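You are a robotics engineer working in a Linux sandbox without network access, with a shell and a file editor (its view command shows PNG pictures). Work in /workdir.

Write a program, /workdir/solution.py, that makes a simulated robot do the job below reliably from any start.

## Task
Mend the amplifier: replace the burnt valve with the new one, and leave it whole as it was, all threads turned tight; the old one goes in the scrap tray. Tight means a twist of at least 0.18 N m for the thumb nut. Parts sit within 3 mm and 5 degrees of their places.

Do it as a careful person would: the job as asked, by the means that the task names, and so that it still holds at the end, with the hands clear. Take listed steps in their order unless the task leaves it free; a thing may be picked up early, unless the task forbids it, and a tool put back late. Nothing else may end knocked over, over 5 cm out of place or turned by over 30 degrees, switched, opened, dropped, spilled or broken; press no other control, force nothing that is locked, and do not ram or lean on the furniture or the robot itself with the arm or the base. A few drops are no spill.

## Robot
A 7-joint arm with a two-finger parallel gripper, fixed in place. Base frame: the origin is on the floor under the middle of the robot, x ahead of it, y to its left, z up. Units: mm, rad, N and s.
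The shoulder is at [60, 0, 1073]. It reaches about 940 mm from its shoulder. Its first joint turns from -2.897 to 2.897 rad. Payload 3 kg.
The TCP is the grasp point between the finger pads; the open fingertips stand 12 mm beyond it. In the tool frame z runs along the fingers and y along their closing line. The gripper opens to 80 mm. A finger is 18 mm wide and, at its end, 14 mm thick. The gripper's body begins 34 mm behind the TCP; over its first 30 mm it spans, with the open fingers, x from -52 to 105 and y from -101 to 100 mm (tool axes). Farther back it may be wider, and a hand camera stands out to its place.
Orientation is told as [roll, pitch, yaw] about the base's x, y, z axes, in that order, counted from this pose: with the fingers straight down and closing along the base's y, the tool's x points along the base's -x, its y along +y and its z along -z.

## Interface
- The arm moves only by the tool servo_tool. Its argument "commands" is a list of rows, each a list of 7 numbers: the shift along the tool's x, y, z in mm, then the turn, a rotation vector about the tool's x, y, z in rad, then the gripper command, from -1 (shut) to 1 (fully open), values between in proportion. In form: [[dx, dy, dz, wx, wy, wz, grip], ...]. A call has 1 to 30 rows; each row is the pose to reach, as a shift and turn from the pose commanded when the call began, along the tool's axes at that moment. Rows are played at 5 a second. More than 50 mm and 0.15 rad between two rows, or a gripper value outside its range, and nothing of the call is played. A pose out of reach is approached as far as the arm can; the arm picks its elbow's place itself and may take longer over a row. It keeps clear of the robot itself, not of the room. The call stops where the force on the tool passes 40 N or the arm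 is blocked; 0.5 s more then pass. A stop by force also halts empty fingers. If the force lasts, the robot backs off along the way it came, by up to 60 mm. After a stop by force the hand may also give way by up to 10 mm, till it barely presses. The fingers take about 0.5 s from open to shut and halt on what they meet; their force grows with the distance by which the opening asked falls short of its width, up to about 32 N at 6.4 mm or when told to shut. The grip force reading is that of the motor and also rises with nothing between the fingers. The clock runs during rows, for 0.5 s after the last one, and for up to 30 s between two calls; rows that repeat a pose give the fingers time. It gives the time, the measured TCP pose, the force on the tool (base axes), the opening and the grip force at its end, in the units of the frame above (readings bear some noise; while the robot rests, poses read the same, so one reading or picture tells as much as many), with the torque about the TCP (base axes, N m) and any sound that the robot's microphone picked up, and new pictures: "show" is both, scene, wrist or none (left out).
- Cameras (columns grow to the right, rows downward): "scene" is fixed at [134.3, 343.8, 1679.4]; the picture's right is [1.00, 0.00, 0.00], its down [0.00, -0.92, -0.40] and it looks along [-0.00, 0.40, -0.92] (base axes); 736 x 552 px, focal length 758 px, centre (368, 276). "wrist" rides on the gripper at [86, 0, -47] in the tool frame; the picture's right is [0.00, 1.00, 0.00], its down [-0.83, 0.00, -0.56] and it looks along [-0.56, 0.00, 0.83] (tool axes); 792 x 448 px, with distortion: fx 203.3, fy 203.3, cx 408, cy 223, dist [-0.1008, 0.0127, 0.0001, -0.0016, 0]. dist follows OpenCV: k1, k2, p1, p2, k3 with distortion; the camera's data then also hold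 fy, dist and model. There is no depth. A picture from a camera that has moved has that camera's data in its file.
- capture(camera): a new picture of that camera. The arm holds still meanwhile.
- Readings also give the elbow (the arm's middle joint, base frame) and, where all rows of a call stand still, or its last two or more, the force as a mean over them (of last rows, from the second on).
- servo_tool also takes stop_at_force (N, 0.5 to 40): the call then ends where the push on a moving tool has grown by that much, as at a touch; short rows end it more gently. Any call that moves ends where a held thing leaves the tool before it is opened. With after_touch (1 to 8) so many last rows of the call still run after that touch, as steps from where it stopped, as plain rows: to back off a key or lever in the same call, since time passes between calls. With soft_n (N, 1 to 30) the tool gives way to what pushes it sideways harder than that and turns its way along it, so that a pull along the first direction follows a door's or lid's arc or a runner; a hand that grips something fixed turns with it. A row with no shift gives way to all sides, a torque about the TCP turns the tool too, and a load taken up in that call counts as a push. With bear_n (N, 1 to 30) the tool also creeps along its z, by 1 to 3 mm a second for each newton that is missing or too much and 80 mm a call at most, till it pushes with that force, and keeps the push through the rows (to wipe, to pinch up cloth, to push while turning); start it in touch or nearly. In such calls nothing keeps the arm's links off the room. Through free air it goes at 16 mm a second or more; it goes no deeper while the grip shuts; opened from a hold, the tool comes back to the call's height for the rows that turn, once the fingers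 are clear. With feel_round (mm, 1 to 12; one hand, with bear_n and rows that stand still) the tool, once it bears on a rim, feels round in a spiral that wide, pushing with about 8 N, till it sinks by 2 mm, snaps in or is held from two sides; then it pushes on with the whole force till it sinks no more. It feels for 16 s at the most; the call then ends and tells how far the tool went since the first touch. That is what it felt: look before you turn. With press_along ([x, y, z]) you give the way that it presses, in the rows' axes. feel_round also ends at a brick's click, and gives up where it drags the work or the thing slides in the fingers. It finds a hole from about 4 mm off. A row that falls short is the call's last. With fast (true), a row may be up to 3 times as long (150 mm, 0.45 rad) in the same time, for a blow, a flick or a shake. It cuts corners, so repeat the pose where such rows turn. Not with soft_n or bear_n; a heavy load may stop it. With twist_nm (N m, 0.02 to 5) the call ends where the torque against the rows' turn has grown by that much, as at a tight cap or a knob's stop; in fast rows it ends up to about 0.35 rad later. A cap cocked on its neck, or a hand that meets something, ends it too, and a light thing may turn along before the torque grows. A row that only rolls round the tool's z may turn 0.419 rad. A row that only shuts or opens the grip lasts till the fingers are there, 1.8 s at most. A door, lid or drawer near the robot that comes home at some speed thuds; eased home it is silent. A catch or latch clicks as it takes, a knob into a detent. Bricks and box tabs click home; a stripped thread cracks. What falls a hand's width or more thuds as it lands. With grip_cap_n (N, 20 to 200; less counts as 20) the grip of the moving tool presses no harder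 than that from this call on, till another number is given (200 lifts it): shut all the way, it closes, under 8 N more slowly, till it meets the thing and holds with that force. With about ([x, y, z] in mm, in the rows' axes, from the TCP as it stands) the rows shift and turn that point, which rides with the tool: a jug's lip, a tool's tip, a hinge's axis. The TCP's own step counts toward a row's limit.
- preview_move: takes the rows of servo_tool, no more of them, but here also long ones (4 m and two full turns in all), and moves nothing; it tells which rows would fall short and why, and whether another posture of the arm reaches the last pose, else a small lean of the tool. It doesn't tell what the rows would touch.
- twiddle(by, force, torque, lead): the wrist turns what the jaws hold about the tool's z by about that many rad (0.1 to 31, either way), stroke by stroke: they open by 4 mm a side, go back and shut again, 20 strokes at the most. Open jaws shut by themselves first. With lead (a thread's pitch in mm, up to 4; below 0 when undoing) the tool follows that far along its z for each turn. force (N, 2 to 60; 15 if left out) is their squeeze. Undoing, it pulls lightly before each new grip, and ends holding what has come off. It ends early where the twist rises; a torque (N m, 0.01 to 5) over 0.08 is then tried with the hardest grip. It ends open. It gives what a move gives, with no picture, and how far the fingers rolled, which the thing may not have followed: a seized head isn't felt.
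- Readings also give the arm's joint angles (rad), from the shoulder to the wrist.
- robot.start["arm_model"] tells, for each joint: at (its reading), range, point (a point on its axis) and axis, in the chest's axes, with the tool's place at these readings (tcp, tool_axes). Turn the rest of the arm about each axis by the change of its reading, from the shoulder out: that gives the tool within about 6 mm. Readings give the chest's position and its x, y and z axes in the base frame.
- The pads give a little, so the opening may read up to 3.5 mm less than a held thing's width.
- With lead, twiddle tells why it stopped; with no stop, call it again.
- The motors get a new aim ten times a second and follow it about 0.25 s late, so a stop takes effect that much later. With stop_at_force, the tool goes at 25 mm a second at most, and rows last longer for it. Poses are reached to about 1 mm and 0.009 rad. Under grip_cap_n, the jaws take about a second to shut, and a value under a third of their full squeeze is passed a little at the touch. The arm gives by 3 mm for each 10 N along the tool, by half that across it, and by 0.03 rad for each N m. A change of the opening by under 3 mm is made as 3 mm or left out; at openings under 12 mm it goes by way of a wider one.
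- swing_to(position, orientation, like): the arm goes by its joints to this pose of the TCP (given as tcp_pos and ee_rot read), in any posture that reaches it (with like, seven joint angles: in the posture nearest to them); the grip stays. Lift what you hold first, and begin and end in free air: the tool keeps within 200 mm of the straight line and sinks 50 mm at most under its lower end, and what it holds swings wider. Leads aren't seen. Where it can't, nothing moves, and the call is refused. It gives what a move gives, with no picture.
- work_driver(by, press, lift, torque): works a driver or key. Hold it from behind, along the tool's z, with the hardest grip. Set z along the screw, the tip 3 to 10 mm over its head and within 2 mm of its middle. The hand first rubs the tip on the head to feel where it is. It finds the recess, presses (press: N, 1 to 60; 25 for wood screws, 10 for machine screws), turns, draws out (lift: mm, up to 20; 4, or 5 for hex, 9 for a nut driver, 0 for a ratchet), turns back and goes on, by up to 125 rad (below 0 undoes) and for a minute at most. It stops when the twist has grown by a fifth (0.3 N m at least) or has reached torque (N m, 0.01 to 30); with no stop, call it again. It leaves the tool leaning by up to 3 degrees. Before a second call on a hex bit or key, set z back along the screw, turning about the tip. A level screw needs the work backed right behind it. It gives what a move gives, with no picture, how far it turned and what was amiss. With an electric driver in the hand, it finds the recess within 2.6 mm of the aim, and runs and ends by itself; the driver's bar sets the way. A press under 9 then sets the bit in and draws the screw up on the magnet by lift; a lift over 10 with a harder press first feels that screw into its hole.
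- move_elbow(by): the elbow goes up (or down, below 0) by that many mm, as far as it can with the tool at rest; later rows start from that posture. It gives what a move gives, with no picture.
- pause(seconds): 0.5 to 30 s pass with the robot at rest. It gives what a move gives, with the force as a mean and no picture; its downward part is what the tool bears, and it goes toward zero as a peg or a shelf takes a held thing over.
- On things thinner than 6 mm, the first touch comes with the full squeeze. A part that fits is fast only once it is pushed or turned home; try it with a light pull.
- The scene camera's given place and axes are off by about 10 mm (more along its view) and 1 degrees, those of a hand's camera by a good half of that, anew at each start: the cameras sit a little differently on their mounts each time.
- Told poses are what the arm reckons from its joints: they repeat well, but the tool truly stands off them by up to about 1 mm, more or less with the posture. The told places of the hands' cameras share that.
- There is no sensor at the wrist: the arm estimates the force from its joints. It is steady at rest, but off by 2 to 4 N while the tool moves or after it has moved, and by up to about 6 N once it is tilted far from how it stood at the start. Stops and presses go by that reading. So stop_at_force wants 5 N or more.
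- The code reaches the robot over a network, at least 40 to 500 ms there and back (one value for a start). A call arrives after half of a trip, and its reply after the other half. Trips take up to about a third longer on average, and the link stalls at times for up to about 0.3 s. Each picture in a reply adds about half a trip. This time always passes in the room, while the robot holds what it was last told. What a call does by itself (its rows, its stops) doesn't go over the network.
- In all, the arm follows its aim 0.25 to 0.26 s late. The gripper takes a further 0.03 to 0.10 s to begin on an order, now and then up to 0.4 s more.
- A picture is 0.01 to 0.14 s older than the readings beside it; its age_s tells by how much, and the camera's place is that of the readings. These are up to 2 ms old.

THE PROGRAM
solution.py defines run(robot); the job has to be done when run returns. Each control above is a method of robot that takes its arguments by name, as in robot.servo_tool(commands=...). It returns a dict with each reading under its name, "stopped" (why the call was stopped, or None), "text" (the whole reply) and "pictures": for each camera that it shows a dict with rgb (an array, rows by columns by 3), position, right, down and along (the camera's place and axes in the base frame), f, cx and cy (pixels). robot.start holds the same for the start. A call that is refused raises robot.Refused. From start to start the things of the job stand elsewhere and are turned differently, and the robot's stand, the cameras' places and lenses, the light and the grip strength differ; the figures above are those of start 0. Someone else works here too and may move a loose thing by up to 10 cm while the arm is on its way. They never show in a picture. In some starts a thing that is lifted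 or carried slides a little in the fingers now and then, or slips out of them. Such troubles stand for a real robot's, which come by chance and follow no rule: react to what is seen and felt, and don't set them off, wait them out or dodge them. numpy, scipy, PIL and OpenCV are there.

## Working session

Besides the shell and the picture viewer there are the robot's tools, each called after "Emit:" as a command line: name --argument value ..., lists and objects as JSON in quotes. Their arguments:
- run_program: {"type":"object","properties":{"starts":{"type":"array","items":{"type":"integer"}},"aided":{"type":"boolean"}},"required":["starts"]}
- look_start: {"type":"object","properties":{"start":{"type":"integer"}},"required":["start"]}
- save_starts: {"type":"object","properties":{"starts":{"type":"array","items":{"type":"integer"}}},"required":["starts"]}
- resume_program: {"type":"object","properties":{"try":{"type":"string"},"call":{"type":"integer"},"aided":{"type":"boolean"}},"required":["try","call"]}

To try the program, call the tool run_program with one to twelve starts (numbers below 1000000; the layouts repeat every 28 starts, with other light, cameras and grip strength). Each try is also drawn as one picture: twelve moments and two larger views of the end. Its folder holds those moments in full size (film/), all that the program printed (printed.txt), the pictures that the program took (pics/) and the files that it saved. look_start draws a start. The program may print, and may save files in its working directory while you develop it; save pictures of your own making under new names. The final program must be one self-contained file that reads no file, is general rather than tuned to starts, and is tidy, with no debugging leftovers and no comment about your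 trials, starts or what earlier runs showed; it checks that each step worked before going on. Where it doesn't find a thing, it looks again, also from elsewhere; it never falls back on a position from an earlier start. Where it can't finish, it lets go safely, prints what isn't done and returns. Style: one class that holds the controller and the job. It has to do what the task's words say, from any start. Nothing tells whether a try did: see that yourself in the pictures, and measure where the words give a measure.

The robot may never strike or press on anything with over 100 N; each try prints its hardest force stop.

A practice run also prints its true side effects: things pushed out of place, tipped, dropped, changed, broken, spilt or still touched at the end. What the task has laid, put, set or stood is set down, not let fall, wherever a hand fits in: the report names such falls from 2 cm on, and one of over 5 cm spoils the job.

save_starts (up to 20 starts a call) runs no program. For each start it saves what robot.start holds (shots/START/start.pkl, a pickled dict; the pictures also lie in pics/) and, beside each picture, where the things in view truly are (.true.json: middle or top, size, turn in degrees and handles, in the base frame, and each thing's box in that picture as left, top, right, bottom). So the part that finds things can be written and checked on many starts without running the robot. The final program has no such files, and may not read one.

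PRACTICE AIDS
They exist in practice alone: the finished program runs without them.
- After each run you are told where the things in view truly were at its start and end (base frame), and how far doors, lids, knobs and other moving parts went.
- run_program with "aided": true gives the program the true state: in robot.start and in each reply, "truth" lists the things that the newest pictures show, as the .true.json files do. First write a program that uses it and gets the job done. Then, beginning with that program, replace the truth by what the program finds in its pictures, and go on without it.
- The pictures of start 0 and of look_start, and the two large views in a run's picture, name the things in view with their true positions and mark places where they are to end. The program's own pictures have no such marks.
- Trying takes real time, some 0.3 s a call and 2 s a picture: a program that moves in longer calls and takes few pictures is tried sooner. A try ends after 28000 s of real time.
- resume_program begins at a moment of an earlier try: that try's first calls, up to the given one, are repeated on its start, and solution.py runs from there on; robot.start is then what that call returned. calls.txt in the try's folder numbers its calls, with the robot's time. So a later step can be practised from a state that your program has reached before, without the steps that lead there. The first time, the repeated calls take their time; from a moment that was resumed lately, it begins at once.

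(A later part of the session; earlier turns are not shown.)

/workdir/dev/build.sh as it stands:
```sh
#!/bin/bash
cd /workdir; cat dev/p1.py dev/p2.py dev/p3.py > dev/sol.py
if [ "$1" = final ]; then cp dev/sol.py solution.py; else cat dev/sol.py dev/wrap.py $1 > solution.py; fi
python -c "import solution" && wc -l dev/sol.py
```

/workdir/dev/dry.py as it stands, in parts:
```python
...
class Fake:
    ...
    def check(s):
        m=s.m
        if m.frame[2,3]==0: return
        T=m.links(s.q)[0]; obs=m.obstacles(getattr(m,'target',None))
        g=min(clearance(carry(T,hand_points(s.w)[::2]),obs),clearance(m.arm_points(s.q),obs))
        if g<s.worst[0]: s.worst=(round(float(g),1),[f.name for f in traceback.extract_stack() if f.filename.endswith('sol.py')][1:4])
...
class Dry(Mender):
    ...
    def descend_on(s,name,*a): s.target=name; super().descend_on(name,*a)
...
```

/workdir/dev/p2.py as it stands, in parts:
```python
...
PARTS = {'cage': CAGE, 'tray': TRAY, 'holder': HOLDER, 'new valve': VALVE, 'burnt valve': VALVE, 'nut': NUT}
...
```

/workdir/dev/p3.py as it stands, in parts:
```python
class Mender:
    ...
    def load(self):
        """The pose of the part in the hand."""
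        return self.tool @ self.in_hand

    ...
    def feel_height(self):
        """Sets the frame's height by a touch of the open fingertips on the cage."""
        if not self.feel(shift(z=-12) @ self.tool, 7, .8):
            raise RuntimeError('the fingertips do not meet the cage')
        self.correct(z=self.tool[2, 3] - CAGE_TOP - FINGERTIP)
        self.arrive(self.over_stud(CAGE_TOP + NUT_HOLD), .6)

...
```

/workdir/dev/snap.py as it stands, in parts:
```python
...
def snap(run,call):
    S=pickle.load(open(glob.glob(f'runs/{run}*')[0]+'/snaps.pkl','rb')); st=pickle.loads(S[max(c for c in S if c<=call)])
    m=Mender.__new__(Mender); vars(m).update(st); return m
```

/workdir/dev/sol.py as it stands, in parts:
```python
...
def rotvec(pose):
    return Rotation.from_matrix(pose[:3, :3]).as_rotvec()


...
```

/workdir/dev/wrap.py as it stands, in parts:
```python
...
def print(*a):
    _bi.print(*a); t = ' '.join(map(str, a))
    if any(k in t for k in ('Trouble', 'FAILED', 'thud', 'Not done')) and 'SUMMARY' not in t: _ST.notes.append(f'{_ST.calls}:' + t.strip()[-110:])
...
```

```bash
cd /workdir; sed -n 421,900p dev/p3.py
```

```text
                pose, share = self.refine('nut', pose, views, (6, 3, 2))
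                fits.append((pose, share * np.mean([likeness(view, pose, nut_solids(view.eye @ pose), YELLOW)
                                                    for view in views]).clip(0) ** 2))
        return max(fits, key=lambda fit: fit[1])

    def examine(self, name, guess, views, view):
        """Fits a thing, roughly found in one of the views, to them all. Returns its pose and how well it fits."""
        if name == 'nut':
            return self.orient_nut(guess, views)
        if PARTS[name] is not VALVE:
            return self.refine(name, guess, views, (10, 5, 3, 2))
        guess = search_outlines(views, guess, jiggles(shift(*carry(guess, (0, 0, 30)))) @ guess, VALVE.faces,
                                placed(inv(guess), self.screens(name)) + VALVE.core)
        pose, share = self.refine(name, guess, views, (3, 2))
        return pose, 1.25 * share * ((brownness(view, pose) > 1.4) == (name == 'burnt valve'))

    def spot(self, name, views, area=SEARCH_AREA):
        """The pose of a loose thing within an area, or None if the views don't show it."""
        part, best, highest = PARTS[name], None, .3
        for view, shelf in itertools.product(views, self.shelves(name)):
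            rgb, points, valid = ground_plan(view, corners(shelf)[:, 2].max() + part.level, area, 2)
            screens = placed(view.eye, self.screens(name))
            valid &= ~hidden(carry(view.eye, points.reshape(-1, 3)), screens, 0).reshape(valid.shape)
            borne = (abs(carry(inv(shelf.pose), points))[..., :2] < shelf.half[:2]).all(-1)
            if (valid & borne).sum() < 100:
                continue
            score, yaws = match_plan(shade(rgb, part.tint), valid, part.pattern, part.yaws, 2, .08)
            for cell in peaks(score * borne, 3, .3):
                pose, fit = self.examine(name, shift(*points[cell]) @ turn(z=yaws[cell]) @ part.rest, views, view)
                if fit * score[cell] > highest:
                    best, highest = pose, fit * score[cell]
        if name == 'cage' and best is not None and best[:3, 0] @ self.where[name][:3, 0] < 0:
            return best @ turn(z=math.pi)
        return best

    def note(self, name, pose):
        if pose is not None:
            self.where[name] = pose
            self.lost.discard(name)

    def note_things(self, views):
        """Brings the places of the loose things up to date, as far as the views show them."""
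        for name in PARTS:
            if name != self.held and name not in self.mounted and not (name == 'burnt valve' and self.scrapped):
                self.note(name, self.spot(name, views))

    def survey(self):
        self.note_things(self.look_round(BENCH_VIEWS))

    def guesses(self, name):
        """Yields where a thing may be: where it was, then where it shows in views from more and more sides."""
        yield self.where.get(name)
        views = []
        for spots in [BENCH_VIEWS] + [[spot] for spot in SPARE_VIEWS]:
            views = views[-1:] + self.look_round(spots)
            yield self.spot(name, views)

    def locate(self, name):
        """Finds a loose thing and measures its pose from near by. Returns the views that show it."""
        for pose in self.guesses(name):
            for _ in range(3):
                if pose is None:
                    break
                place = middle(name, pose)
                views = self.look_at(name, place)
                pose = self.spot(name, views, [(c - 150, c + 150) for c in place[:2]])
                self.note(name, pose)
                if pose is not None and norm(middle(name, pose) - place) < 30:
                    return views
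        raise RuntimeError(f'the {name} was not found')

    def search(self):
        """Finds a lost thing. One that slipped over its seat may have stayed there."""
        name = min(self.lost)
        if name in SEATS and name in self.where and norm((self.where[name] - SEATS[name])[:2, 3]) < 20:
            pose, share = self.refine(name, SEATS[name], self.look_round([FRONT_VIEW, OVERVIEW]), (6, 4, 2), 4)
            if share > .5:
                self.mounted.add(name)
                return self.note(name, pose)
        self.locate(name)

    def confirm(self, name, views=()):
        """Checks in a new picture that a thing is still where it was, and measures it again."""
        view = self.look()
        pose, share = self.refine(name, self.where[name], [view], (8, 4, 2))
        if share < .35 or norm((pose - self.where[name])[:2, 3]) > 7:
            self.lost.add(name)
            raise RuntimeError(f'the {name} is no longer where it was')
        self.where[name], _ = self.refine(name, self.where[name], [*views, view])

    # ---- Taking and laying down

    def check_grip(self):
        if self.held and not self.gripping:
            name, self.held = self.held, None
            self.where[name] = shift(z=-self.load[2, 3]) @ self.load
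            self.lost.add(name)
            raise RuntimeError(f'the {name} slipped out of the fingers')

    def note_held(self, name, in_hand):
        self.held, self.in_hand = name, in_hand
        self.mounted.discard(name)
        self.fitted.discard(name)
        del self.where[name]

    def shut_on(self, name):
        self.jaws(PARTS[name].grip)
        if not self.gripping or self.reply['grip_width'] > self.opening + 11:
            raise RuntimeError(f'the fingers missed the {name}')
        self.note_held(name, between_pads(inv(self.tool) @ self.where[name]))

    def let_go(self, opening):
        self.where[self.held], self.held = self.load, None
        self.jaws(opening)

    def measure_load(self):
        """Measures how the part sits between the fingers: as it did before, or slid and turned."""
        def fit(guess, reaches):
            x, share = fit_outlines([view], lambda x, v: v.eye @ self.tool @ motion(x) @ guess, faces,
                                    [3, 1, 3, .01, .05, .02], reaches, core)
            return between_pads(motion(x) @ guess), share

        view, faces, core = self.look(of_load=True), HELD_FACES[self.held], PARTS[self.held].core
        trials = jiggles(self.tool @ turn(x=math.pi / 2), 1.5) @ self.load
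        slid, better = fit(inv(self.tool) @ search_outlines([view], self.load, trials, faces, core), (4, 3, 2))
        pose, share = fit(self.in_hand, (10, 6, 3, 2, 2))
        self.in_hand = slid if better > share + .02 else pose

    def descend_on(self, name, hold, opening, views=()):
        """Brings the open fingers round a thing, after a last look from just above it."""
        self.jaws(opening)
        self.travel(shift(z=45) @ self.where[name] @ hold)
        self.confirm(name, views)
        goal = self.where[name] @ hold
        self.arrive(shift(z=32) @ goal, .5)
        if self.feel(goal, step=3) and self.tool[2, 3] > goal[2, 3] + 4:
            raise RuntimeError(f'something is in the way of the fingers at the {name}')
        self.arrive(shift(z=max(0, self.tool[2, 3] - goal[2, 3])) @ goal, .6)

    def lay_down(self, goal, opening, into=None):
        """Lowers the held part at a tool pose till it rests, lets go and rises."""
        self.travel(shift(z=45) @ goal, within=.8)
        if into:
            self.confirm(into)
        if self.feel(shift(z=12) @ goal, step=4):
            raise RuntimeError(f'something is in the way of the {self.held}')
        if not self.feel(shift(z=-12) @ goal, 7):
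            raise RuntimeError(f'nothing bears the {self.held}')
        self.let_go(opening)
        self.rise(self.tool[2, 3] + 45)

    def work_room(self):
        """Points in the space that the hand and the arm need at the socket and at the tray."""
        return np.vstack([self.side.points, carry(self.where['tray'], TRAY_ROOM)])

    def park(self):
        """Sets the nut or the cage on a free part of the bench, as nearly upright as the hand can tilt it."""
        part, opening = PARTS[self.held], PARTS[self.held].grip + 24
        tilt = np.clip(upright_tilt(self.in_hand), *TILT_RANGE)
        body = carry(overhead(0, 0, 0, 0, tilt) @ self.in_hand, skin(part.blocks, 10))
        offset = (*-body.mean(0)[:2], -body[:, 2].min())
        holds = [overhead(*offset, 0, t) for t in (tilt, *(TILT_RANGE if tilt in TILT_RANGE else [0]))]
        points = np.vstack([body + offset] + [carry(hold, hand_points(opening)[::3]) for hold in holds])
        blocks, needed, options = self.obstacles(), self.work_room(), []
        wanted = carry(self.where['new valve'], VALVE_ROOM)
        for x, y, yaw in itertools.product(*(range(*span, 20) for span in FREE_BENCH), np.arange(4) * math.pi / 2):
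            spot = shift(x, y) @ turn(z=yaw)
            there = placed(spot @ holds[0] @ self.in_hand, part.blocks)
            edge = on_bench(corners(there[0]))
            if edge < 0 or clearance(corners(there[0]), blocks) < 12:
                continue
            gap = min(clearance(carry(spot, points), blocks), clearance(needed, there))
            if gap > 8:
                score = 2 * min(gap, 25) + 2 * min(clearance(wanted, there), 15) + min(edge, 40) / 2
                score += (x if part is NUT else -x) / 60 - norm(rotvec(spot @ holds[0] @ inv(self.tool)))
                options.append((score, [spot @ hold for hold in holds], spot @ holds[0]))
        goal = self.choose(options)
        if goal is None:
            raise RuntimeError(f'there is no room for the {self.held}')
        self.lay_down(goal, opening)

    def peck(self, goals, clear, depth):
        """Lowers the held part toward one tool pose after another, till it comes within a depth of one.
        Returns that pose, or None."""
        for goal in goals:
            self.arrive(shift(z=clear) @ goal, .35)
            self.feel(goal, 7)
            if self.tool[2, 3] < goal[2, 3] + depth:
                return goal
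            self.rise(goal[2, 3] + clear + 3)
        return None

    # ---- The nut

    def over_stud(self, height):
        """The tool's pose over the stud, with the wrist in the middle of its range."""
        return overhead(0, 0, height, self.outward(0, 0) + .3)

    def twiddle(self, **options):
        """Turns the nut stroke by stroke. Returns why that stopped, and how far the fingers rolled."""
        self.reply = self.robot.twiddle(**options)
        self.opening = NUT.grip if self.reply['grip_width'] < 30 else 36.
        return self.reply['stopped'] or '', abs(self.reply['fingers rolled'])

    def unwind(self, goal):
        """Rolls the open hand round the nut to a pose, the way round that the wrist has room for."""
        self.move(self.tool @ turn(z=(self.limits[6].mean() - self.reply['joint angles'][6]) / 2))
        self.arrive(goal, .6)

    def nut_lifts(self):
        """Whether a light pull raises the nut. If so, the fingers keep it."""
        start = self.tool
        self.jaws(NUT.grip)
        if self.gripping and not self.feel(shift(z=8) @ start, 7, 1) and self.reply['force'][2] > -5:
            return True
        self.jaws(36)
        self.arrive(start, .6)
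        return False

    def feel_height(self):
        """Sets the frame's height by a touch of the open fingertips on the cage."""
        if not self.feel(shift(z=-12) @ self.tool, 7, .8):
            raise RuntimeError('the fingertips do not meet the cage')
        self.correct(z=self.tool[2, 3] - CAGE_TOP - FINGERTIP)
        self.arrive(self.over_stud(CAGE_TOP + NUT_HOLD), .6)

    def unscrew_nut(self):
        self.descend_on('nut', inv(self.where['nut']) @ self.over_stud(CAGE_TOP + NUT_HOLD), 42)
        if not self.touches:
            self.feel_height()
        risen = 0
        for _ in range(8):
            stop, rolled = self.twiddle(by=-10.5, force=20, lead=-THREAD_PITCH, **({'torque': .6} if risen < 1 else {}))
            if 'come off' in stop:
                break
            self.touches += 1
            self.correct(*self.tool[:2, 3] / self.touches)
            risen = min(THREAD_LENGTH, risen + rolled * THREAD_PITCH / math.tau)
            self.unwind(self.over_stud(CAGE_TOP + NUT_HOLD + risen))
            if (stop or risen == THREAD_LENGTH) and self.nut_lifts():
                break
        else:
            raise RuntimeError('the nut does not come off')
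        self.note_held('nut', FINGERS_DOWN @ shift(z=-NUT_HOLD))
        self.rise(CAGE_TOP + 50)
        self.park()

    def nut_hold(self):
        """The hold on the loose nut from which the hand can set it most nearly upright, or None if there is no room."""
        nut, blocks, points, options = self.where['nut'], self.obstacles('nut'), hand_points(45), []
        floor = carry(nut, np.vstack([KNURL, COLLAR]))[:, 2].min()
        yaws = math.atan2(nut[1, 2], nut[0, 2]) + np.radians(range(0, 360, 30 if abs(nut[2, 2]) > .99 else 180))
        for yaw, tilt in itertools.product(yaws, (*TILT_RANGE, -.25, 0, .3, .65)):
            goal = overhead(*middle('nut', nut)[:2], floor + NUT_HOLD, yaw, tilt)
            gap, needed = clearance(carry(goal, points), blocks), upright_tilt(inv(goal) @ nut)
            cost = 90 * abs(needed - np.clip(needed, *TILT_RANGE)) + 30 * (abs(needed) > .1)
            if gap > 1:
                options.append((min(gap, 20) - cost - norm(rotvec(inv(self.tool) @ goal)), [goal], inv(nut) @ goal))
        return self.choose(options)

    def take_nut(self):
        views, hold = self.locate('nut'), self.nut_hold()
        if hold is None:
            raise RuntimeError('the fingers have no room round the nut')
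        self.descend_on('nut', hold, 45, views)
        self.shut_on('nut')
        self.rise(self.tool[2, 3] + 30)

    def start_nut(self):
        """Lowers the held nut over the stud onto the start of its thread."""
        self.travel(self.over_stud(CAGE_TOP + 45))
        self.measure_load()
        if abs(upright_tilt(self.in_hand)) > .15:
            raise RuntimeError('the nut sits askew in the fingers')
        x, _, z = self.in_hand[:3, 3]
        rings = [(r * math.cos(a), r * math.sin(a)) for r in (1.3, 2.6) for a in np.arange(0, math.tau, 1.4 / r)]
        goals = [self.over_stud(CAGE_TOP) @ shift(dx - x, dy, -z) for dx, dy in [(0, 0)] + rings]
        if self.peck(goals, 17, THREAD_LENGTH + 3) is None:
            raise RuntimeError('the nut does not go over the stud')
        self.where['nut'], self.held = SEATS['nut'], None
        self.mounted.add('nut')

    def stroke(self):
        """Turns the wrist clockwise in small steps. Returns the twist that it meets, smoothed."""
        twists = []
        for _ in range(20):
            self.nudge(yaw=-.04)
            twists.append(self.reply['moment'][2])
        return np.convolve(twists[4:], np.ones(4) / 4, 'valid')

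    def tighten_nut(self):
        """Turns the nut with the full grip. Returns whether it bore well over the twist that counts as tight."""
        start = self.over_stud(CAGE_TOP + NUT_HOLD) @ turn(z=-.4)
        self.jaws(40)
        self.unwind(start)
        idle = self.stroke().mean()
        for _ in range(3):
            self.arrive(start, .5)
            self.jaws(0)
            twist = self.stroke().max() - idle
            self.jaws(40)
            if twist > TIGHT + .08:
                return True
        return False

    def fit_nut(self):
        self.start_nut()
        turned = 0.
        for _ in range(10):
            stop, rolled = self.twiddle(by=12.5, force=15, lead=THREAD_PITCH, torque=.22)
            turned += rolled
            if stop and self.tighten_nut():
                if turned < .6 * THREAD_ANGLE:
                    raise RuntimeError('the nut jams before it is down')
                self.fitted.add('nut')
                return self.rise(CRUISE)
            if turned > 2 * THREAD_ANGLE:
                break
            self.unwind(self.over_stud(CAGE_TOP + NUT_HOLD + 1))
        raise RuntimeError('the nut does not come tight')

    # ---- The cage

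    def take_cage(self):
        mounted = 'cage' in self.mounted
        views = () if mounted else self.locate('cage')
        blocks, options = self.obstacles('cage'), []
        for yaw in (math.pi, 0):
            hold = overhead(0, 0, CAGE_HOLD, yaw)
            goal = self.where['cage'] @ hold
            gap = clearance(carry(goal, hand_points(74)), blocks)
            if gap > 0:
                cost = -yaw if mounted else norm(rotvec(inv(self.tool) @ goal))
                options.append((min(gap, 10) - cost, [goal, SEATS['cage'] @ hold], hold))
        hold = self.choose(options)
        if hold is None:
            raise RuntimeError('the fingers have no room round the cage')
        self.descend_on('cage', hold, 74, views)
        self.shut_on('cage')
        self.measure_load()
        x, y, z = self.load[:3, 3]
        self.home.setdefault('cage', shift(x, y / 2, z))
        self.move(shift(z=20) @ self.tool, 5)
        self.rise(self.tool[2, 3] + (115 if mounted else 10))

    def settle_cage(self, goal):
        """Wiggles the cage under a light push till it drops between its tabs. Returns whether it is down."""
        for size in (.8, 1.4, 2., 2.8):
            if self.tool[2, 3] > goal[2, 3] + 1.5:
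                self.move(shift(z=self.tool[2, 3] - goal[2, 3]) @ goal)
                self.play([(0, size * math.sin(k * math.tau / 6), 0, 0, 0, size * .012 * math.sin(k * math.tau / 30))
                           for k in range(1, 31)], bear_n=5)
        return self.tool[2, 3] <= goal[2, 3] + 1.5

    def fit_cage(self):
        self.measure_load()
        self.travel(shift(z=135) @ self.home['cage'] @ inv(self.in_hand))
        self.measure_load()
        goal = self.home['cage'] @ inv(self.in_hand)
        self.arrive(shift(z=115) @ goal, .5)
        if self.feel(shift(z=20) @ goal, step=4):
            raise RuntimeError('the cage does not go over the valves')
        goal = self.peck([shift(dx, 0, -4) @ goal for dx in (0, 1.5, -1.5, 3, -3)], 22, 11)
        if goal is None or not self.settle_cage(shift(z=4) @ goal):
            raise RuntimeError('the cage does not sit down')
        self.let_go(74)
        self.mounted.add('cage')
        self.fitted.add('cage')
        self.rise(CAGE_TOP + 50)

    def cage_in_way(self):
        """Whether the cage stands where the hand or the arm has yet to work on the valves."""
        return 'new valve' not in self.fitted and clearance(self.work_room(), self.blocks_of('cage')) < 2

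    # ---- The valves

    def pull_valve(self):
        name, = self.mounted
        self.survey()
        if self.cage_in_way():
            return
        self.jaws(34)
        self.travel(self.side.seat @ VALVE_HOLD @ shift(z=-55), self.side.joints)
        view = self.look()
        self.where[name], share = self.refine(name, self.side.seat, [view], (5, 3, 2))
        if share < .3 or name == 'burnt valve' and brownness(view, self.where[name]) < 1.15:
            raise RuntimeError(f'the {name} does not show in its socket')
        goal = self.where[name] @ VALVE_HOLD
        self.arrive(goal @ shift(z=-30), .5)
        self.feel(goal, step=3)
        self.arrive(goal, .5)
        self.shut_on(name)
        self.measure_load()
        seat = self.home.setdefault('valve', shift(*(self.load - self.side.seat)[:3, 3]) @ self.side.seat)
        self.move(shift(z=25) @ self.tool, 2)
        self.rise(self.tool[2, 3] + 80)
        if self.load[2, 3] < seat[2, 3] + 20:
            raise RuntimeError(f'the {name} does not come out')

    def in_tray(self):
        x, y, _ = middle('burnt valve', inv(self.where['tray']) @ self.where['burnt valve'])
        return abs(x) < 60 and abs(y) < 45

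    def scrap_valve(self):
        """Lays the held valve in the tray."""
        if 'tray' in self.lost:
            self.locate('tray')
        self.measure_load()
        blocks, walls, options = self.obstacles(), self.blocks_of('tray')[1:], []
        hand, valve = hand_points(42), skin(VALVE.blocks, 8)
        yaws = np.radians([0, 25, 155, 180, 205, 335])
        for x, y, yaw, dip in itertools.product((-15, -5, 5, 15), (-12, 0, 12), yaws, (0, .07)):
            pose = self.where['tray'] @ lying(x, y, 4, yaw) @ shift(z=11) @ turn(y=-dip) @ shift(z=-11)
            goal = pose @ inv(self.in_hand)
            gap = min(clearance(carry(shift(z=2) @ goal, hand), blocks) + 3, clearance(carry(pose, valve), walls))
            if gap - 10 * dip > 2:
                options.append((gap - 10 * dip, [goal], goal))
        goal = self.choose(options)
        if goal is None:
            return self.lay_valve()
        self.lay_down(goal, 42, 'tray')
        self.confirm('tray')
        self.scrapped = self.in_tray()

    def valve_hold(self, name, holds, least):
        """The best of (hold, cost) pairs for a lying valve that scores at least so much, and its opening; or None."""
        blocks, options = self.obstacles(name), []
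        for opening in (36, 44):
            points = hand_points(opening)
            for hold, cost in holds:
                goal = self.where[name] @ hold
                gap = min(clearance(carry(goal, points), blocks), opening / 2 - 14)
                if gap > least:
                    options.append((gap - cost, [goal], (hold, opening)))
        return self.choose(options)

    def take_valve(self):
        """Takes a lying valve near its dome, with the camera on the dome's side, as the socket needs it.
        Where there is no room for that, it makes room."""
        name = 'new valve' if self.scrapped else 'burnt valve'
        views = self.locate(name)
        self.note_things(views)
        self.scrapped = self.scrapped or self.in_tray()
        if name == 'burnt valve' and self.scrapped or self.cage_in_way():
            return None
        for holds, least, finish in ((READY_HOLDS, 2.5, self.lift_valve), (LIFTING_HOLDS, 1.5, self.lay_valve),
                                     (CROWN_HOLDS, 1, self.slide_valve)):
            choice = self.valve_hold(name, holds, least)
            if choice:
                self.descend_on(name, *choice, views)
                self.shut_on(name)
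                return finish()
            if holds is LIFTING_HOLDS and clearance(carry(self.where[name], VALVE_ROOM), self.blocks_of('cage')) < 5:
                return self.take_cage()
        raise RuntimeError(f'the fingers have no room round the {name}')

    def lift_valve(self):
        self.rise(self.tool[2, 3] + 30)
        self.measure_load()

    def lay_valve(self):
        """Lays the held valve on a free part of the bench."""
        blocks, valve, options = self.obstacles(), skin(VALVE.blocks, 10), []
        holds = [inv(self.in_hand), VALVE_HOLD]
        hands = np.vstack([carry(hold, hand_points(44)[::3]) for hold in holds])
        for x, y, yaw in itertools.product(*(range(*span, 15) for span in FREE_BENCH), np.radians(range(0, 360, 45))):
            pose = lying(x, y, 0, yaw)
            edge = on_bench(carry(pose, valve))
            if edge > 10 and clearance(carry(pose, valve), blocks) > 22:
                gap = min(clearance(carry(pose, hands), blocks), 12)
                cost = norm((pose - self.load)[:3, 3]) / 30 + norm(rotvec(inv(self.load) @ pose)) - min(edge, 50) / 5
                if gap > 4:
                    options.append((gap - cost, [pose @ hold for hold in holds], pose @ holds[0]))
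        goal = self.choose(options)
        if goal is None:
            raise RuntimeError(f'there is no room for the {self.held}')
        self.rise(self.tool[2, 3] + 20)
        self.lay_down(goal, 44)

    def slide_valve(self):
```

```bash
cd /workdir; sed -n 900,1040p dev/p3.py
```

```text
    def slide_valve(self):
        """Slides the held valve over the bench to where the fingers can get round it."""
        blocks, options = self.obstacles(), []
        valve = carry(self.load, skin(VALVE.blocks, 6))
        points = np.vstack([valve, carry(self.tool, hand_points(28))])
        least = min(clearance(points, blocks) - .5, 2)
        hands = [carry(self.load @ valve_grip(at, flip=flip), hand_points(44)) for at in (40, 65) for flip in (0, 1)]
        for angle in np.radians(range(0, 360, 15)):
            for length in (3, *range(10, 130, 10)):
                way = np.array([math.cos(angle), math.sin(angle), 0]) * length
                if clearance(points + way, blocks) < least or on_bench(valve + way) < min(on_bench(valve) - 1, 10):
                    break
                gap, goal = max(clearance(hand + way, blocks) for hand in hands), shift(*way) @ self.tool
                options.append((min(gap, 9) - length / 30, [goal], goal))
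        goal = self.choose(options)
        if goal is not None:
            self.feel(goal, 20, 3)
        self.let_go(36)
        self.rise(self.tool[2, 3] + 45)

    def valve_suits_socket(self):
        """Whether the valve is so held that the hand has room at the socket."""
        goal = self.home['valve'] @ inv(self.in_hand)
        return goal[2, 0] > .9 and clearance(carry(goal, hand_points(28)), self.obstacles()) > -2

    def push_valve(self):
        """Pushes down in small steps till the valve snaps home. Returns whether it did."""
        lowest = self.tool[2, 3] - 12
        for _ in range(25):
            if self.snapped or self.reply['force'][2] > 30 or self.tool[2, 3] < lowest:
                break
            self.nudge(z=-1.2)
        return self.snapped

    def fit_valve(self):
        """Plugs the held valve in. If the grip can't drive it home, the fingertips press on its dome."""
        seat, self.snapped = self.home['valve'], False
        self.travel(shift(z=75) @ seat @ inv(self.in_hand), self.side.joints)
        self.measure_load()
        if not self.valve_suits_socket():
            raise RuntimeError('the valve has shifted too far in the fingers')
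        offsets = [(0, 0), (2, 0), (-2, 0), (0, 2), (0, -2), (4, 0), (-4, 0), (2, 2), (2, -2), (-2, 2), (-2, -2)]
        if self.peck([seat @ shift(dx, dy) @ inv(self.in_hand) for dx, dy in offsets], 17, 8) is None:
            raise RuntimeError('the valve does not go into the socket')
        self.push_valve()
        self.let_go(34)
        self.mounted.add('new valve')
        self.where['new valve'] = seat
        self.move(self.tool @ shift(z=-55), 10)
        if not self.snapped:
            dome = overhead(*seat[:2, 3], seat[2, 3] + 103, self.outward(*seat[:2, 3]))
            self.jaws(0)
            self.travel(shift(z=35) @ dome, within=.5)
            self.feel(dome, 7)
            self.push_valve()
            self.rise(dome[2, 3] + 35)
        if not self.snapped:
            raise RuntimeError('the valve does not snap home')
        self.fitted.add('new valve')

    # ---- The job

    def put_down(self):
        return self.lay_valve() if PARTS[self.held] is VALVE else self.park()

    def next_step(self):
        """The step that the state of things calls for; None once the job is done."""
        if self.side is None:
            return self.find_amplifier
        nut_astray = 'nut' in self.where and 'nut' not in self.mounted and self.where['nut'][2, 3] > DECK - 10
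        if self.held == 'burnt valve':
            return self.scrap_valve
        if self.held == 'new valve':
            return self.fit_valve if self.valve_suits_socket() else self.put_down
        if self.held == 'cage':
            return self.fit_cage if 'new valve' in self.fitted and not nut_astray else self.put_down
        if self.held == 'nut':
            return self.fit_nut if 'cage' in self.fitted and abs(upright_tilt(self.in_hand)) < .1 else self.put_down
        if self.lost:
            return self.search
        to_take_off = self.mounted - self.fitted
        if 'nut' in to_take_off:
            return self.unscrew_nut
        if nut_astray:
            return self.take_cage if 'cage' in self.mounted and self.nut_hold() is None else self.take_nut
        if 'cage' in to_take_off or self.cage_in_way():
            return self.take_cage
        if to_take_off:
            return self.pull_valve
        steps = {'new valve': self.take_valve, 'cage': self.take_cage, 'nut': self.take_nut}
        return next((step for name, step in steps.items() if name not in self.fitted), None)

    def get_clear(self):
        if not self.held and self.reply['grip_width'] > 15:
            self.jaws(min(80, max(self.opening, self.reply['grip_width'] + 8)))
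        if self.side:
            self.move(self.raised(self.tool, min(self.tool[2, 3] + 110, CRUISE)), 10)
        self.check_grip()

    def recover(self):
        """Gets the hand clear and looks round again. A part that gave trouble is put down, to be taken afresh."""
        self.get_clear()
        if not self.side or 'nut' in self.mounted and not self.touches:
            return self.find_amplifier()
        self.survey()
        if self.held and self.held != 'burnt valve':
            self.put_down()

    def attempt(self, step):
        """Takes a step. Returns whether it worked."""
        try:
            step()
            return True
        except (RuntimeError, ValueError, self.robot.Refused) as trouble:
            print(f'Trouble: {trouble}.')
            return False

    def mend(self):
        troubles = 0
        for _ in range(70):
            step = self.next_step()
            if step is None:
                return
            if not self.attempt(step):
                troubles += 1
                if troubles > 12:
                    break
                self.attempt(self.recover)
        if self.held:
            self.attempt(self.put_down)
        self.attempt(self.get_clear)
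        undone = [f'the {name} is not fitted' for name in ('new valve', 'cage', 'nut') if name not in self.fitted]
        print('Not done:', ', '.join(['the burnt valve is not in the tray'] * (not self.scrapped) + undone))


def run(robot):
    Mender(robot).mend()
```

```bash
cd /workdir; cat dev/dry.py; cat dev/dryall.sh; cat dev/snap.py; cat dev/resume.py; cat dev/k.py
```

```text
"kinematic dry run: perception replaced by truth"
import sys,json,glob,pickle,time,traceback; sys.path.insert(0,'dev')
import sol
from sol import *
class Fake:
    class Refused(Exception): pass
    def __init__(s,start): s.start=start; s.q=np.array(start['joint angles']); s.w=80.; s.worst=(99,''); s.calls=0
    def rep(s,stopped=None,text=''):
        m=s.m; T=m.frame@m.links(s.q)[0]; s.calls+=1
        return {'tcp_pos':T[:3,3].tolist(),'ee_rot':Rotation.from_matrix((T@FINGERS_DOWN)[:3,:3]).as_euler('xyz').tolist(),'joint angles':s.q.tolist(),'grip_width':s.w,'stopped':stopped,'text':text+' snap','force':[0,0,0],'moment':[0,0,.3*(s.w<30)],'time':0,'fingers rolled':40}
    def ik(s,goal,q):
        m=s.m
        for _ in range(12):
            tool,axes,points=m.links(q); miss=np.r_[(goal-tool)[:3,3]/300,rotvec(goal@inv(tool))]
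            if norm(miss)<2e-4: break
            J=np.vstack([np.cross(axes,tool[:3,3]-points).T/300,axes.T]); q=np.clip(q+J.T@inv(J@J.T+1e-4*np.eye(6))@miss,*m.limits.T)
        return q,norm(miss)
    def check(s):
        m=s.m
        if m.frame[2,3]==0: return
        T=m.links(s.q)[0]; obs=m.obstacles(getattr(m,'target',None))
        g=min(clearance(carry(T,hand_points(s.w)[::2]),obs),clearance(m.arm_points(s.q),obs))
        if g<s.worst[0]: s.worst=(round(float(g),1),[f.name for f in traceback.extract_stack() if f.filename.endswith('sol.py')][1:4])
    def servo_tool(s,commands,**o):
        T=s.m.links(s.q)[0]
        for r in commands:
            s.q,e=s.ik(T@motion(r),s.q)
            if e>.01: print('    short',round(e,3),np.round(s.q,2),[f.name for f in traceback.extract_stack() if f.filename.endswith('sol.py')][1:]); break
        op=(r[6]+1)*40; s.w=op if op>5 else (s.w if s.m.held else PARTS[s.m.target].width); s.check()
        return s.rep()
    def swing_to(s,position,orientation,like):
        T=shift(*position); T[:3,:3]=Rotation.from_euler('xyz',orientation).as_matrix()
        s.q,e=s.ik(inv(s.m.frame)@T@FINGERS_DOWN,np.array(like)); s.check(); return s.rep()
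    def twiddle(s,by,**o):
        if by<0: s.w=25; return s.rep('come off')
        s.w=39; return s.rep('twist')
class Dry(Mender):
    def look(s,*a,**k): s.nlook=getattr(s,'nlook',0)+1; return SimpleNamespace(eye=np.eye(4))
    def refine(s,name,pose,*a,**k): return pose,1.
    def spot(s,name,views,*a,**k): return s.where.get(name) if views else None
    def measure_load(s,*a,**k): return 1.
    def descend_on(s,name,*a): s.target=name; super().descend_on(name,*a)
    def pull_valve(s): s.target='burnt valve'; super().pull_valve()
    def feel(s,goal,*a,**k):
        who=traceback.extract_stack()[-2].name
        up={'lay_down':12*(k.get('step') is None),'peck':4}.get(who,0)
        s.move(shift(z=up)@goal); return up>0
    def find_amplifier(s):
        s.frame=s.A; s.where={'burnt valve':SOCKET,'cage':shift(z=DECK),'nut':shift(z=CAGE_TOP)}
        s.where.update(s.things); s.lost=set(); s.plan_side()
    def attempt(s,step):
        s.steps=getattr(s,'steps',[])+[step.__name__]; step(); return True
    def let_go(s,o):
        name=s.target=s.held; super().let_go(o)
        if name=='nut':
            p=s.where['nut']; x,y,_=middle('nut',p); t=math.acos(np.clip(p[2,2],-1,1)); yaw=math.atan2(p[1,2],p[0,2])
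            if s.upset is not None: t,yaw,s.upset=s.upset,np.random.uniform(0,6.28),None
            t,h=min(NUT_RESTS,key=lambda r:abs(r[0]-t)); s.where['nut']=shift(x,y,h)@turn(z=yaw)@turn(y=t)@NUT.rest
sol.brownness=lambda *a:2
sol.fit_outlines=lambda views,f,faces,spread,*a,**k:(np.zeros(len(spread)),1.)
def layout(k,rng):
    st=pickle.load(open(f'shots/{k}/start.pkl','rb')); T={t['name']:t for f in glob.glob(f'shots/{k}/pics/*.true.json') for t in json.load(open(f))['things']}
    c=T['valve cage']; A=shift(*c['centre'][:2],740)@turn(z=np.radians(c['yaw'])); rel=lambda t,key='centre':inv(A)@shift(*t[key][:2],740)@turn(z=np.radians(t['yaw']))
    th={}
    if 'scrap' in T: th['tray']=rel(T['scrap'],'top')
    else: th['tray']=shift(255,47)
    if 'valve holder' in T: th['holder']=rel(T['valve holder'])
    p=rel(T['new valve'])[:3,3] if 'new valve' in T else np.array([90,-100,0])
    obs=AMPLIFIER+[b for n in th for b in placed(th[n],PARTS[n].blocks)]
    for i in range(200):
        v=shift(*p[:2]+rng.normal(size=2)*i/10,VALVE.level)@turn(z=rng.uniform(0,6.28))@VALVE.rest
        if clearance(carry(v,skin(VALVE.blocks,5)),obs)>2: break
    th['new valve']=v
    return st,A,th
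if __name__=='__main__':
    for k in map(int,sys.argv[2:]):
        st,A,th=layout(k,np.random.default_rng(k+100*int(sys.argv[1]))); r=Fake(st); m=Dry(r); r.m=m; m.A,m.things=A,th; m.upset=[None,math.pi,.65,math.pi/2][int(sys.argv[1])%4]; m.reply=r.rep(); t=time.process_time()
        try: m.mend(); res='ok'
        except Exception as e: res=f'FAIL {e!r} '+str([f.name for f in traceback.extract_tb(e.__traceback__)][1:])
        print(k,res,'calls',r.calls,'looks',getattr(m,'nlook',0),'worst',r.worst,'az',m.side and round(math.degrees(rotvec(m.side.seat)[2])-180),'steps',len(m.steps),'cpu',round(time.process_time()-t),flush=True)
export OMP_NUM_THREADS=1 OPENBLAS_NUM_THREADS=1; cd /workdir; (python dev/dry.py $1 $(seq 0 13) > /tmp/d1 2>&1 &  python dev/dry.py $1 $(seq 14 27) > /tmp/d2 2>&1; wait); cat /tmp/d1 /tmp/d2 | cut -c1-220
from k import *
def snap(run,call):
    S=pickle.load(open(glob.glob(f'runs/{run}*')[0]+'/snaps.pkl','rb')); st=pickle.loads(S[max(c for c in S if c<=call)])
    m=Mender.__new__(Mender); vars(m).update(st); return m
"usage: resume.py RUN SNAPCALL file  -> solution.py that restores the snapshot and runs go(m) from file"
import sys,pickle,glob,base64,subprocess
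d=glob.glob(f'runs/{sys.argv[1]}*')[0]; S=pickle.load(open(d+'/snaps.pkl','rb')); n=int(sys.argv[2])
print(sorted(S)); k=max(c for c in S if c<=n)
extra=f'''
import base64 as _b
_SNAP={base64.b64encode(S[k])!r}
{open(sys.argv[3]).read()}
def run(robot):
    st=_pk.loads(_b.b64decode(_SNAP)); t0=_time.process_time()
    class R:
        start=dict(robot.start,arm_model=st['arm'],**{{'chest position':st['chest'][:3,3],'chest axes':st['chest'][:3,:3].T}}); Refused=robot.Refused
        def __getattr__(s,n): return getattr(robot,n)
    m=Mender(R()); vars(m).update(st); _ST.calls={n}
    try: go(m)
    except Exception: print('FAILED', _tb.format_exc())
    print('END calls', _ST.calls, 'time', m.reply['time']); m.finish()
'''
open('/tmp/extra.py','w').write(extra); subprocess.run(['dev/build.sh','/tmp/extra.py'])
import sys,pickle,glob,time; sys.path.insert(0,'dev')
from sol import *
def load(d):
    P=pickle.load(open(glob.glob(f'runs/{d}*')[0]+'/pics.pkl','rb'))
    for p in P:
        v=SimpleNamespace(**p['view']); v.rgb=v.rgb.astype(np.float32); p['v']=v
    return [SimpleNamespace(**p) for p in P]
def recal(P):
    "re-express early views with the final calibration"
    M,A=P[-1].mount,P[-1].frame
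    for p in P:
        if p.v.hand: p.v.eye=inv(p.v.told@M)@A
        p.tool=inv(A)@p.frame@p.tool
def draw(view,pose,faces,sc=3,blockers=(),pad=25,gam=.7,size=None):
    ps=[]
    for s,t in faces:
        P,px,n,f=outline(view,pose,s,blockers); ps.append(px[f])
    a=np.vstack(ps+[project(view,pose[None,:3,3]).clip(5,440)]); x0,y0=np.maximum(a.min(0)-pad,0).astype(int); x1,y1=(a.max(0)+pad).astype(int)
    im=(255*(view.rgb[y0:y1,x0:x1,::-1]/255)**gam).astype(np.uint8)
    if size: sc=size/max(im.shape[:2])
    im=cv2.resize(im,None,fx=sc,fy=sc,interpolation=cv2.INTER_CUBIC)
    for p in a: cv2.circle(im,tuple(np.round((p-[x0,y0]+.5)*sc-.5).astype(int).tolist()),1,(0,255,0),-1)
    return im
def sheet(ims,cols,f='v/a.png'):
    h=max(i.shape[0] for i in ims); w=max(i.shape[1] for i in ims); m=np.zeros((-(-len(ims)//cols)*h,cols*w,3),np.uint8)
    for k,im in enumerate(ims): m[k//cols*h:k//cols*h+im.shape[0],k%cols*w:k%cols*w+im.shape[1]]=im
    cv2.imwrite(f,m)
np.set_printoptions(precision=2,suppress=True,linewidth=160)
```

```bash
cd /workdir; ls runs | tail -20; grep -v '^ *$' runs/033_start64*/printed.txt | cut -c1-170 | tail -70
```

```text
031_start45
031_start47
031_start50
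031_start51
031_start55
032_start40
033_start56
033_start57
033_start58
033_start59
033_start60
033_start62
033_start63
033_start64
034_start62
035_start62
036_start56
037_start57
038_start57
039_start62
255 t768 > take_nut []
255 t768 > locate ['nut']
   259 spot nut [237.7,-20.4,16.1] err [-0.2,0.6,0.7] tilt 180 vs 180.0
Trouble: the fingers have no room round the nut.
259 t789 > recover []
261 t799 > survey []
   265 spot tray [256.7,51.9,0.1] err [0.8,1.0,0.7] tilt None vs 0.0
   265 spot holder [220.0,-97.9,0.0] err [0.1,0.1,0.6] tilt 0 vs 0.0
   265 spot nut [238.2,-28.8,3.5] err [-0.0,-2.9,2.4] tilt 180 vs 37.2
265 t805 > take_nut []
265 t805 > locate ['nut']
   269 spot nut [237.9,-20.4,16.1] err [-0.1,0.6,0.7] tilt 180 vs 180.0
Trouble: the fingers have no room round the nut.
269 t823 > recover []
271 t834 > survey []
   275 spot tray [256.6,51.9,0.1] err [0.7,1.0,0.7] tilt None vs 0.0
   275 spot holder [219.8,-98.0,-0.0] err [-0.1,0.0,0.6] tilt 0 vs 0.0
   275 spot nut [238.5,-29.2,3.5] err [0.0,-3.3,2.5] tilt 180 vs 37.2
275 t840 > take_nut []
275 t840 > locate ['nut']
   279 spot nut [237.7,-20.6,16.2] err [-0.2,0.5,0.8] tilt 180 vs 180.0
Trouble: the fingers have no room round the nut.
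279 t858 > recover []
281 t870 > survey []
   285 spot tray [256.8,51.9,0.1] err [0.9,1.0,0.7] tilt None vs 0.0
   285 spot holder [220.1,-98.1,0.0] err [0.2,-0.0,0.6] tilt 0 vs 0.0
   285 spot nut [237.9,-28.9,3.5] err [-0.0,-3.0,2.4] tilt 180 vs 37.2
285 t875 > take_nut []
285 t875 > locate ['nut']
   289 spot nut [237.9,-20.6,16.1] err [-0.0,0.4,0.7] tilt 180 vs 180.0
Trouble: the fingers have no room round the nut.
289 t892 > recover []
291 t906 > survey []
   295 spot tray [256.7,52.0,0.1] err [0.7,1.1,0.7] tilt None vs 0.0
   295 spot holder [220.0,-98.0,-0.0] err [0.0,0.1,0.6] tilt 0 vs 0.0
   295 spot nut [238.2,-28.9,3.5] err [0.2,-3.0,2.5] tilt 180 vs 37.2
295 t912 > take_nut []
295 t912 > locate ['nut']
   299 spot nut [238.0,-20.7,16.2] err [0.0,0.4,0.8] tilt 180 vs 180.0
Trouble: the fingers have no room round the nut.
299 t929 > recover []
301 t940 > survey []
   306 spot tray [256.7,51.7,0.1] err [0.7,0.8,0.7] tilt None vs 0.0
   306 spot holder [220.0,-98.2,-0.0] err [0.1,-0.1,0.6] tilt 0 vs 0.0
   306 spot nut [231.6,-23.9,3.5] err [-1.6,-1.5,2.4] tilt 180 vs 37.2
306 t946 > take_nut []
306 t946 > locate ['nut']
   310 spot nut [237.7,-20.7,16.2] err [-0.2,0.3,0.8] tilt 180 vs 180.0
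Trouble: the fingers have no room round the nut.
310 t966 > recover []
312 t979 > survey []
   316 spot tray [256.7,51.9,0.2] err [0.8,0.9,0.8] tilt None vs 0.0
   316 spot holder [220.0,-98.1,-0.0] err [0.1,-0.0,0.6] tilt 0 vs 0.0
   316 spot nut [231.2,-22.5,3.5] err [-1.9,-0.9,2.4] tilt 180 vs 37.2
316 t984 > take_nut []
316 t984 > locate ['nut']
   320 spot nut [237.7,-20.5,16.1] err [-0.2,0.5,0.7] tilt 180 vs 180.0
Trouble: the fingers have no room round the nut.
320 t1003 > recover []
322 t1016 > survey []
   326 spot tray [256.7,51.9,0.1] err [0.8,1.0,0.7] tilt None vs 0.0
   326 spot holder [219.9,-98.2,-0.1] err [0.0,-0.2,0.5] tilt 0 vs 0.0
   326 spot nut [237.7,-20.7,16.1] err [-0.2,0.3,0.7] tilt 180 vs 180.0
326 t1022 > take_nut []
326 t1022 > locate ['nut']
   330 spot nut [237.9,-20.7,16.0] err [-0.0,0.3,0.6] tilt 180 vs 180.0
Trouble: the fingers have no room round the nut.
Not done: the nut is not fitted
END calls 332 time 1053.7 cpu 377 side -42 [1.13,0.56,0.01,2.23,1.8,1.34,0.34]
SUMMARY ["44:eld thing left the tool; the commanded pose is now the measured one ['heard: thud'] [412.2, 452.5, 1008.5] 0.0", '44:Trouble: the nut slipped out of the fing
```

```bash
cd /workdir; cat > /tmp/t.py <<'E'
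import sys; sys.path.insert(0,'dev')
from snap import *
S=pickle.load(open(glob.glob('runs/033_start64*')[0]+'/snaps.pkl','rb')); print(sorted(S))
m=snap('033_start64',260)
for k,v in m.where.items(): print(k, v[:3,3], v[:3,2], np.degrees(rotvec(v)))
E
dev/build.sh; python /tmp/t.py
```

```text
1486 dev/sol.py
[0, 22, 41, 44, 45, 51, 65, 73, 98, 114, 126, 135, 155, 176, 195, 214, 219, 221, 225, 229, 231, 235, 239, 241, 245, 249, 251, 255, 259, 261, 265, 269, 271, 275, 279, 281, 285, 289, 291, 295, 299, 301, 306, 310, 312, 316, 320, 322, 326]
tray [256.47  51.82   0.15] [0. 0. 1.] [0.   0.   1.86]
holder [219.82 -97.99  -0.07] [0. 0. 1.] [0.   0.   0.08]
nut [237.75 -20.43  16.11] [ 0. -0. -1.] [  0. 180.  -0.]
burnt valve [200.75  36.68  16.41] [1.   0.04 0.03] [-1.82 88.06  2.06]
new valve [37.1  -0.38 46.84] [0. 0. 1.] [  0.   0. 138.]
cage [ 0.27 -0.97 58.82] [0.01 0.01 1.  ] [-0.4   0.66  0.02]
```

```bash
cd /workdir; cat dev/vplace.py | head -40; python - <<'E'
import re
s=open('dev/dry.py').read()
s=s.replace("op=(r[6]+1)*40; s.w=op if op>5 else (s.w if s.m.held else PARTS[s.m.target].width); s.check()",
 "op=(r[6]+1)*40; t=s.m.held or getattr(s.m,'target',None); W={'cage':53.5,'nut':24.5}.get(t,27.); s.w=W if t and op<W else op; s.check()")
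s=s.replace("    def descend_on(s,name,*a)","    def feel_height(s): pass\n    def descend_on(s,name,*a)")
s=s.replace("        if name=='nut':\n","        s.log=getattr(s,'log',[])+[(name,s.where[name].copy())]\n        if name=='nut':\n")
s=s.replace("        print(k,res,","        pickle.dump((th,getattr(m,'log',[]),m.side),open(f'/tmp/dry_{k}.pkl','wb'))\n        print(k,res,")
open('dev/dry.py','w').write(s)
E
time dev/dryall.sh 0
```

```text
import sys; sys.path.insert(0,'dev')
from dry import *
from collections import Counter
np.set_printoptions(precision=0,suppress=True)
seed=int(sys.argv[1])
for k in map(int,sys.argv[2:]):
    rng=np.random.default_rng(k+100*seed)
    st,A,th=layout(k,rng); r=Fake(st); m=Dry(r); r.m=m; m.A,m.things=A,th; m.upset=None; m.reply=r.rep()
    while not m.scrapped: m.next_step()()
    import copy; saved=copy.deepcopy({k_:v for k_,v in vars(m).items() if k_!='robot'}); q=r.q.copy(); res=[]
    for trial in range(6):
        vars(m).update(copy.deepcopy(saved)); r.q=q.copy(); r.w=42
        obs=m.obstacles('new valve')
        for i in range(500):
            v=lying(*middle('new valve',th['new valve'])[:2]+rng.uniform(-80,80,2),0,rng.uniform(0,6.28)); P=carry(v,skin(VALVE.blocks,5))
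            if 2<clearance(P,obs)<30 and on_bench(P)>0: break
        m.where['new valve']=v; log=[]
        for n in ('lay_valve','slide_valve','take_cage'):
            def w(n=n): log.append(n[:5]); return getattr(Dry,n)(m)
            setattr(m,n,w)
        try:
            for i in range(7):
                if m.held=='new valve': break
                m.next_step()()
            else: log.append('LOOP')
        except RuntimeError as e: log.append('FAIL '+str(e))
        for n in ('lay_valve','slide_valve','take_cage'): delattr(m,n)
        if log and log[-1][0] in 'LF': log.append(str(middle('new valve',v)[:2])+str(round(math.degrees(math.atan2(v[1,2],v[0,2])))))
        res.append('+'.join(log) or '-')
    print(k,res,flush=True)bash: dev/dryall.sh: Permission denied

real	0m0.001s
user	0m0.001s
sys	0m0.000s
```

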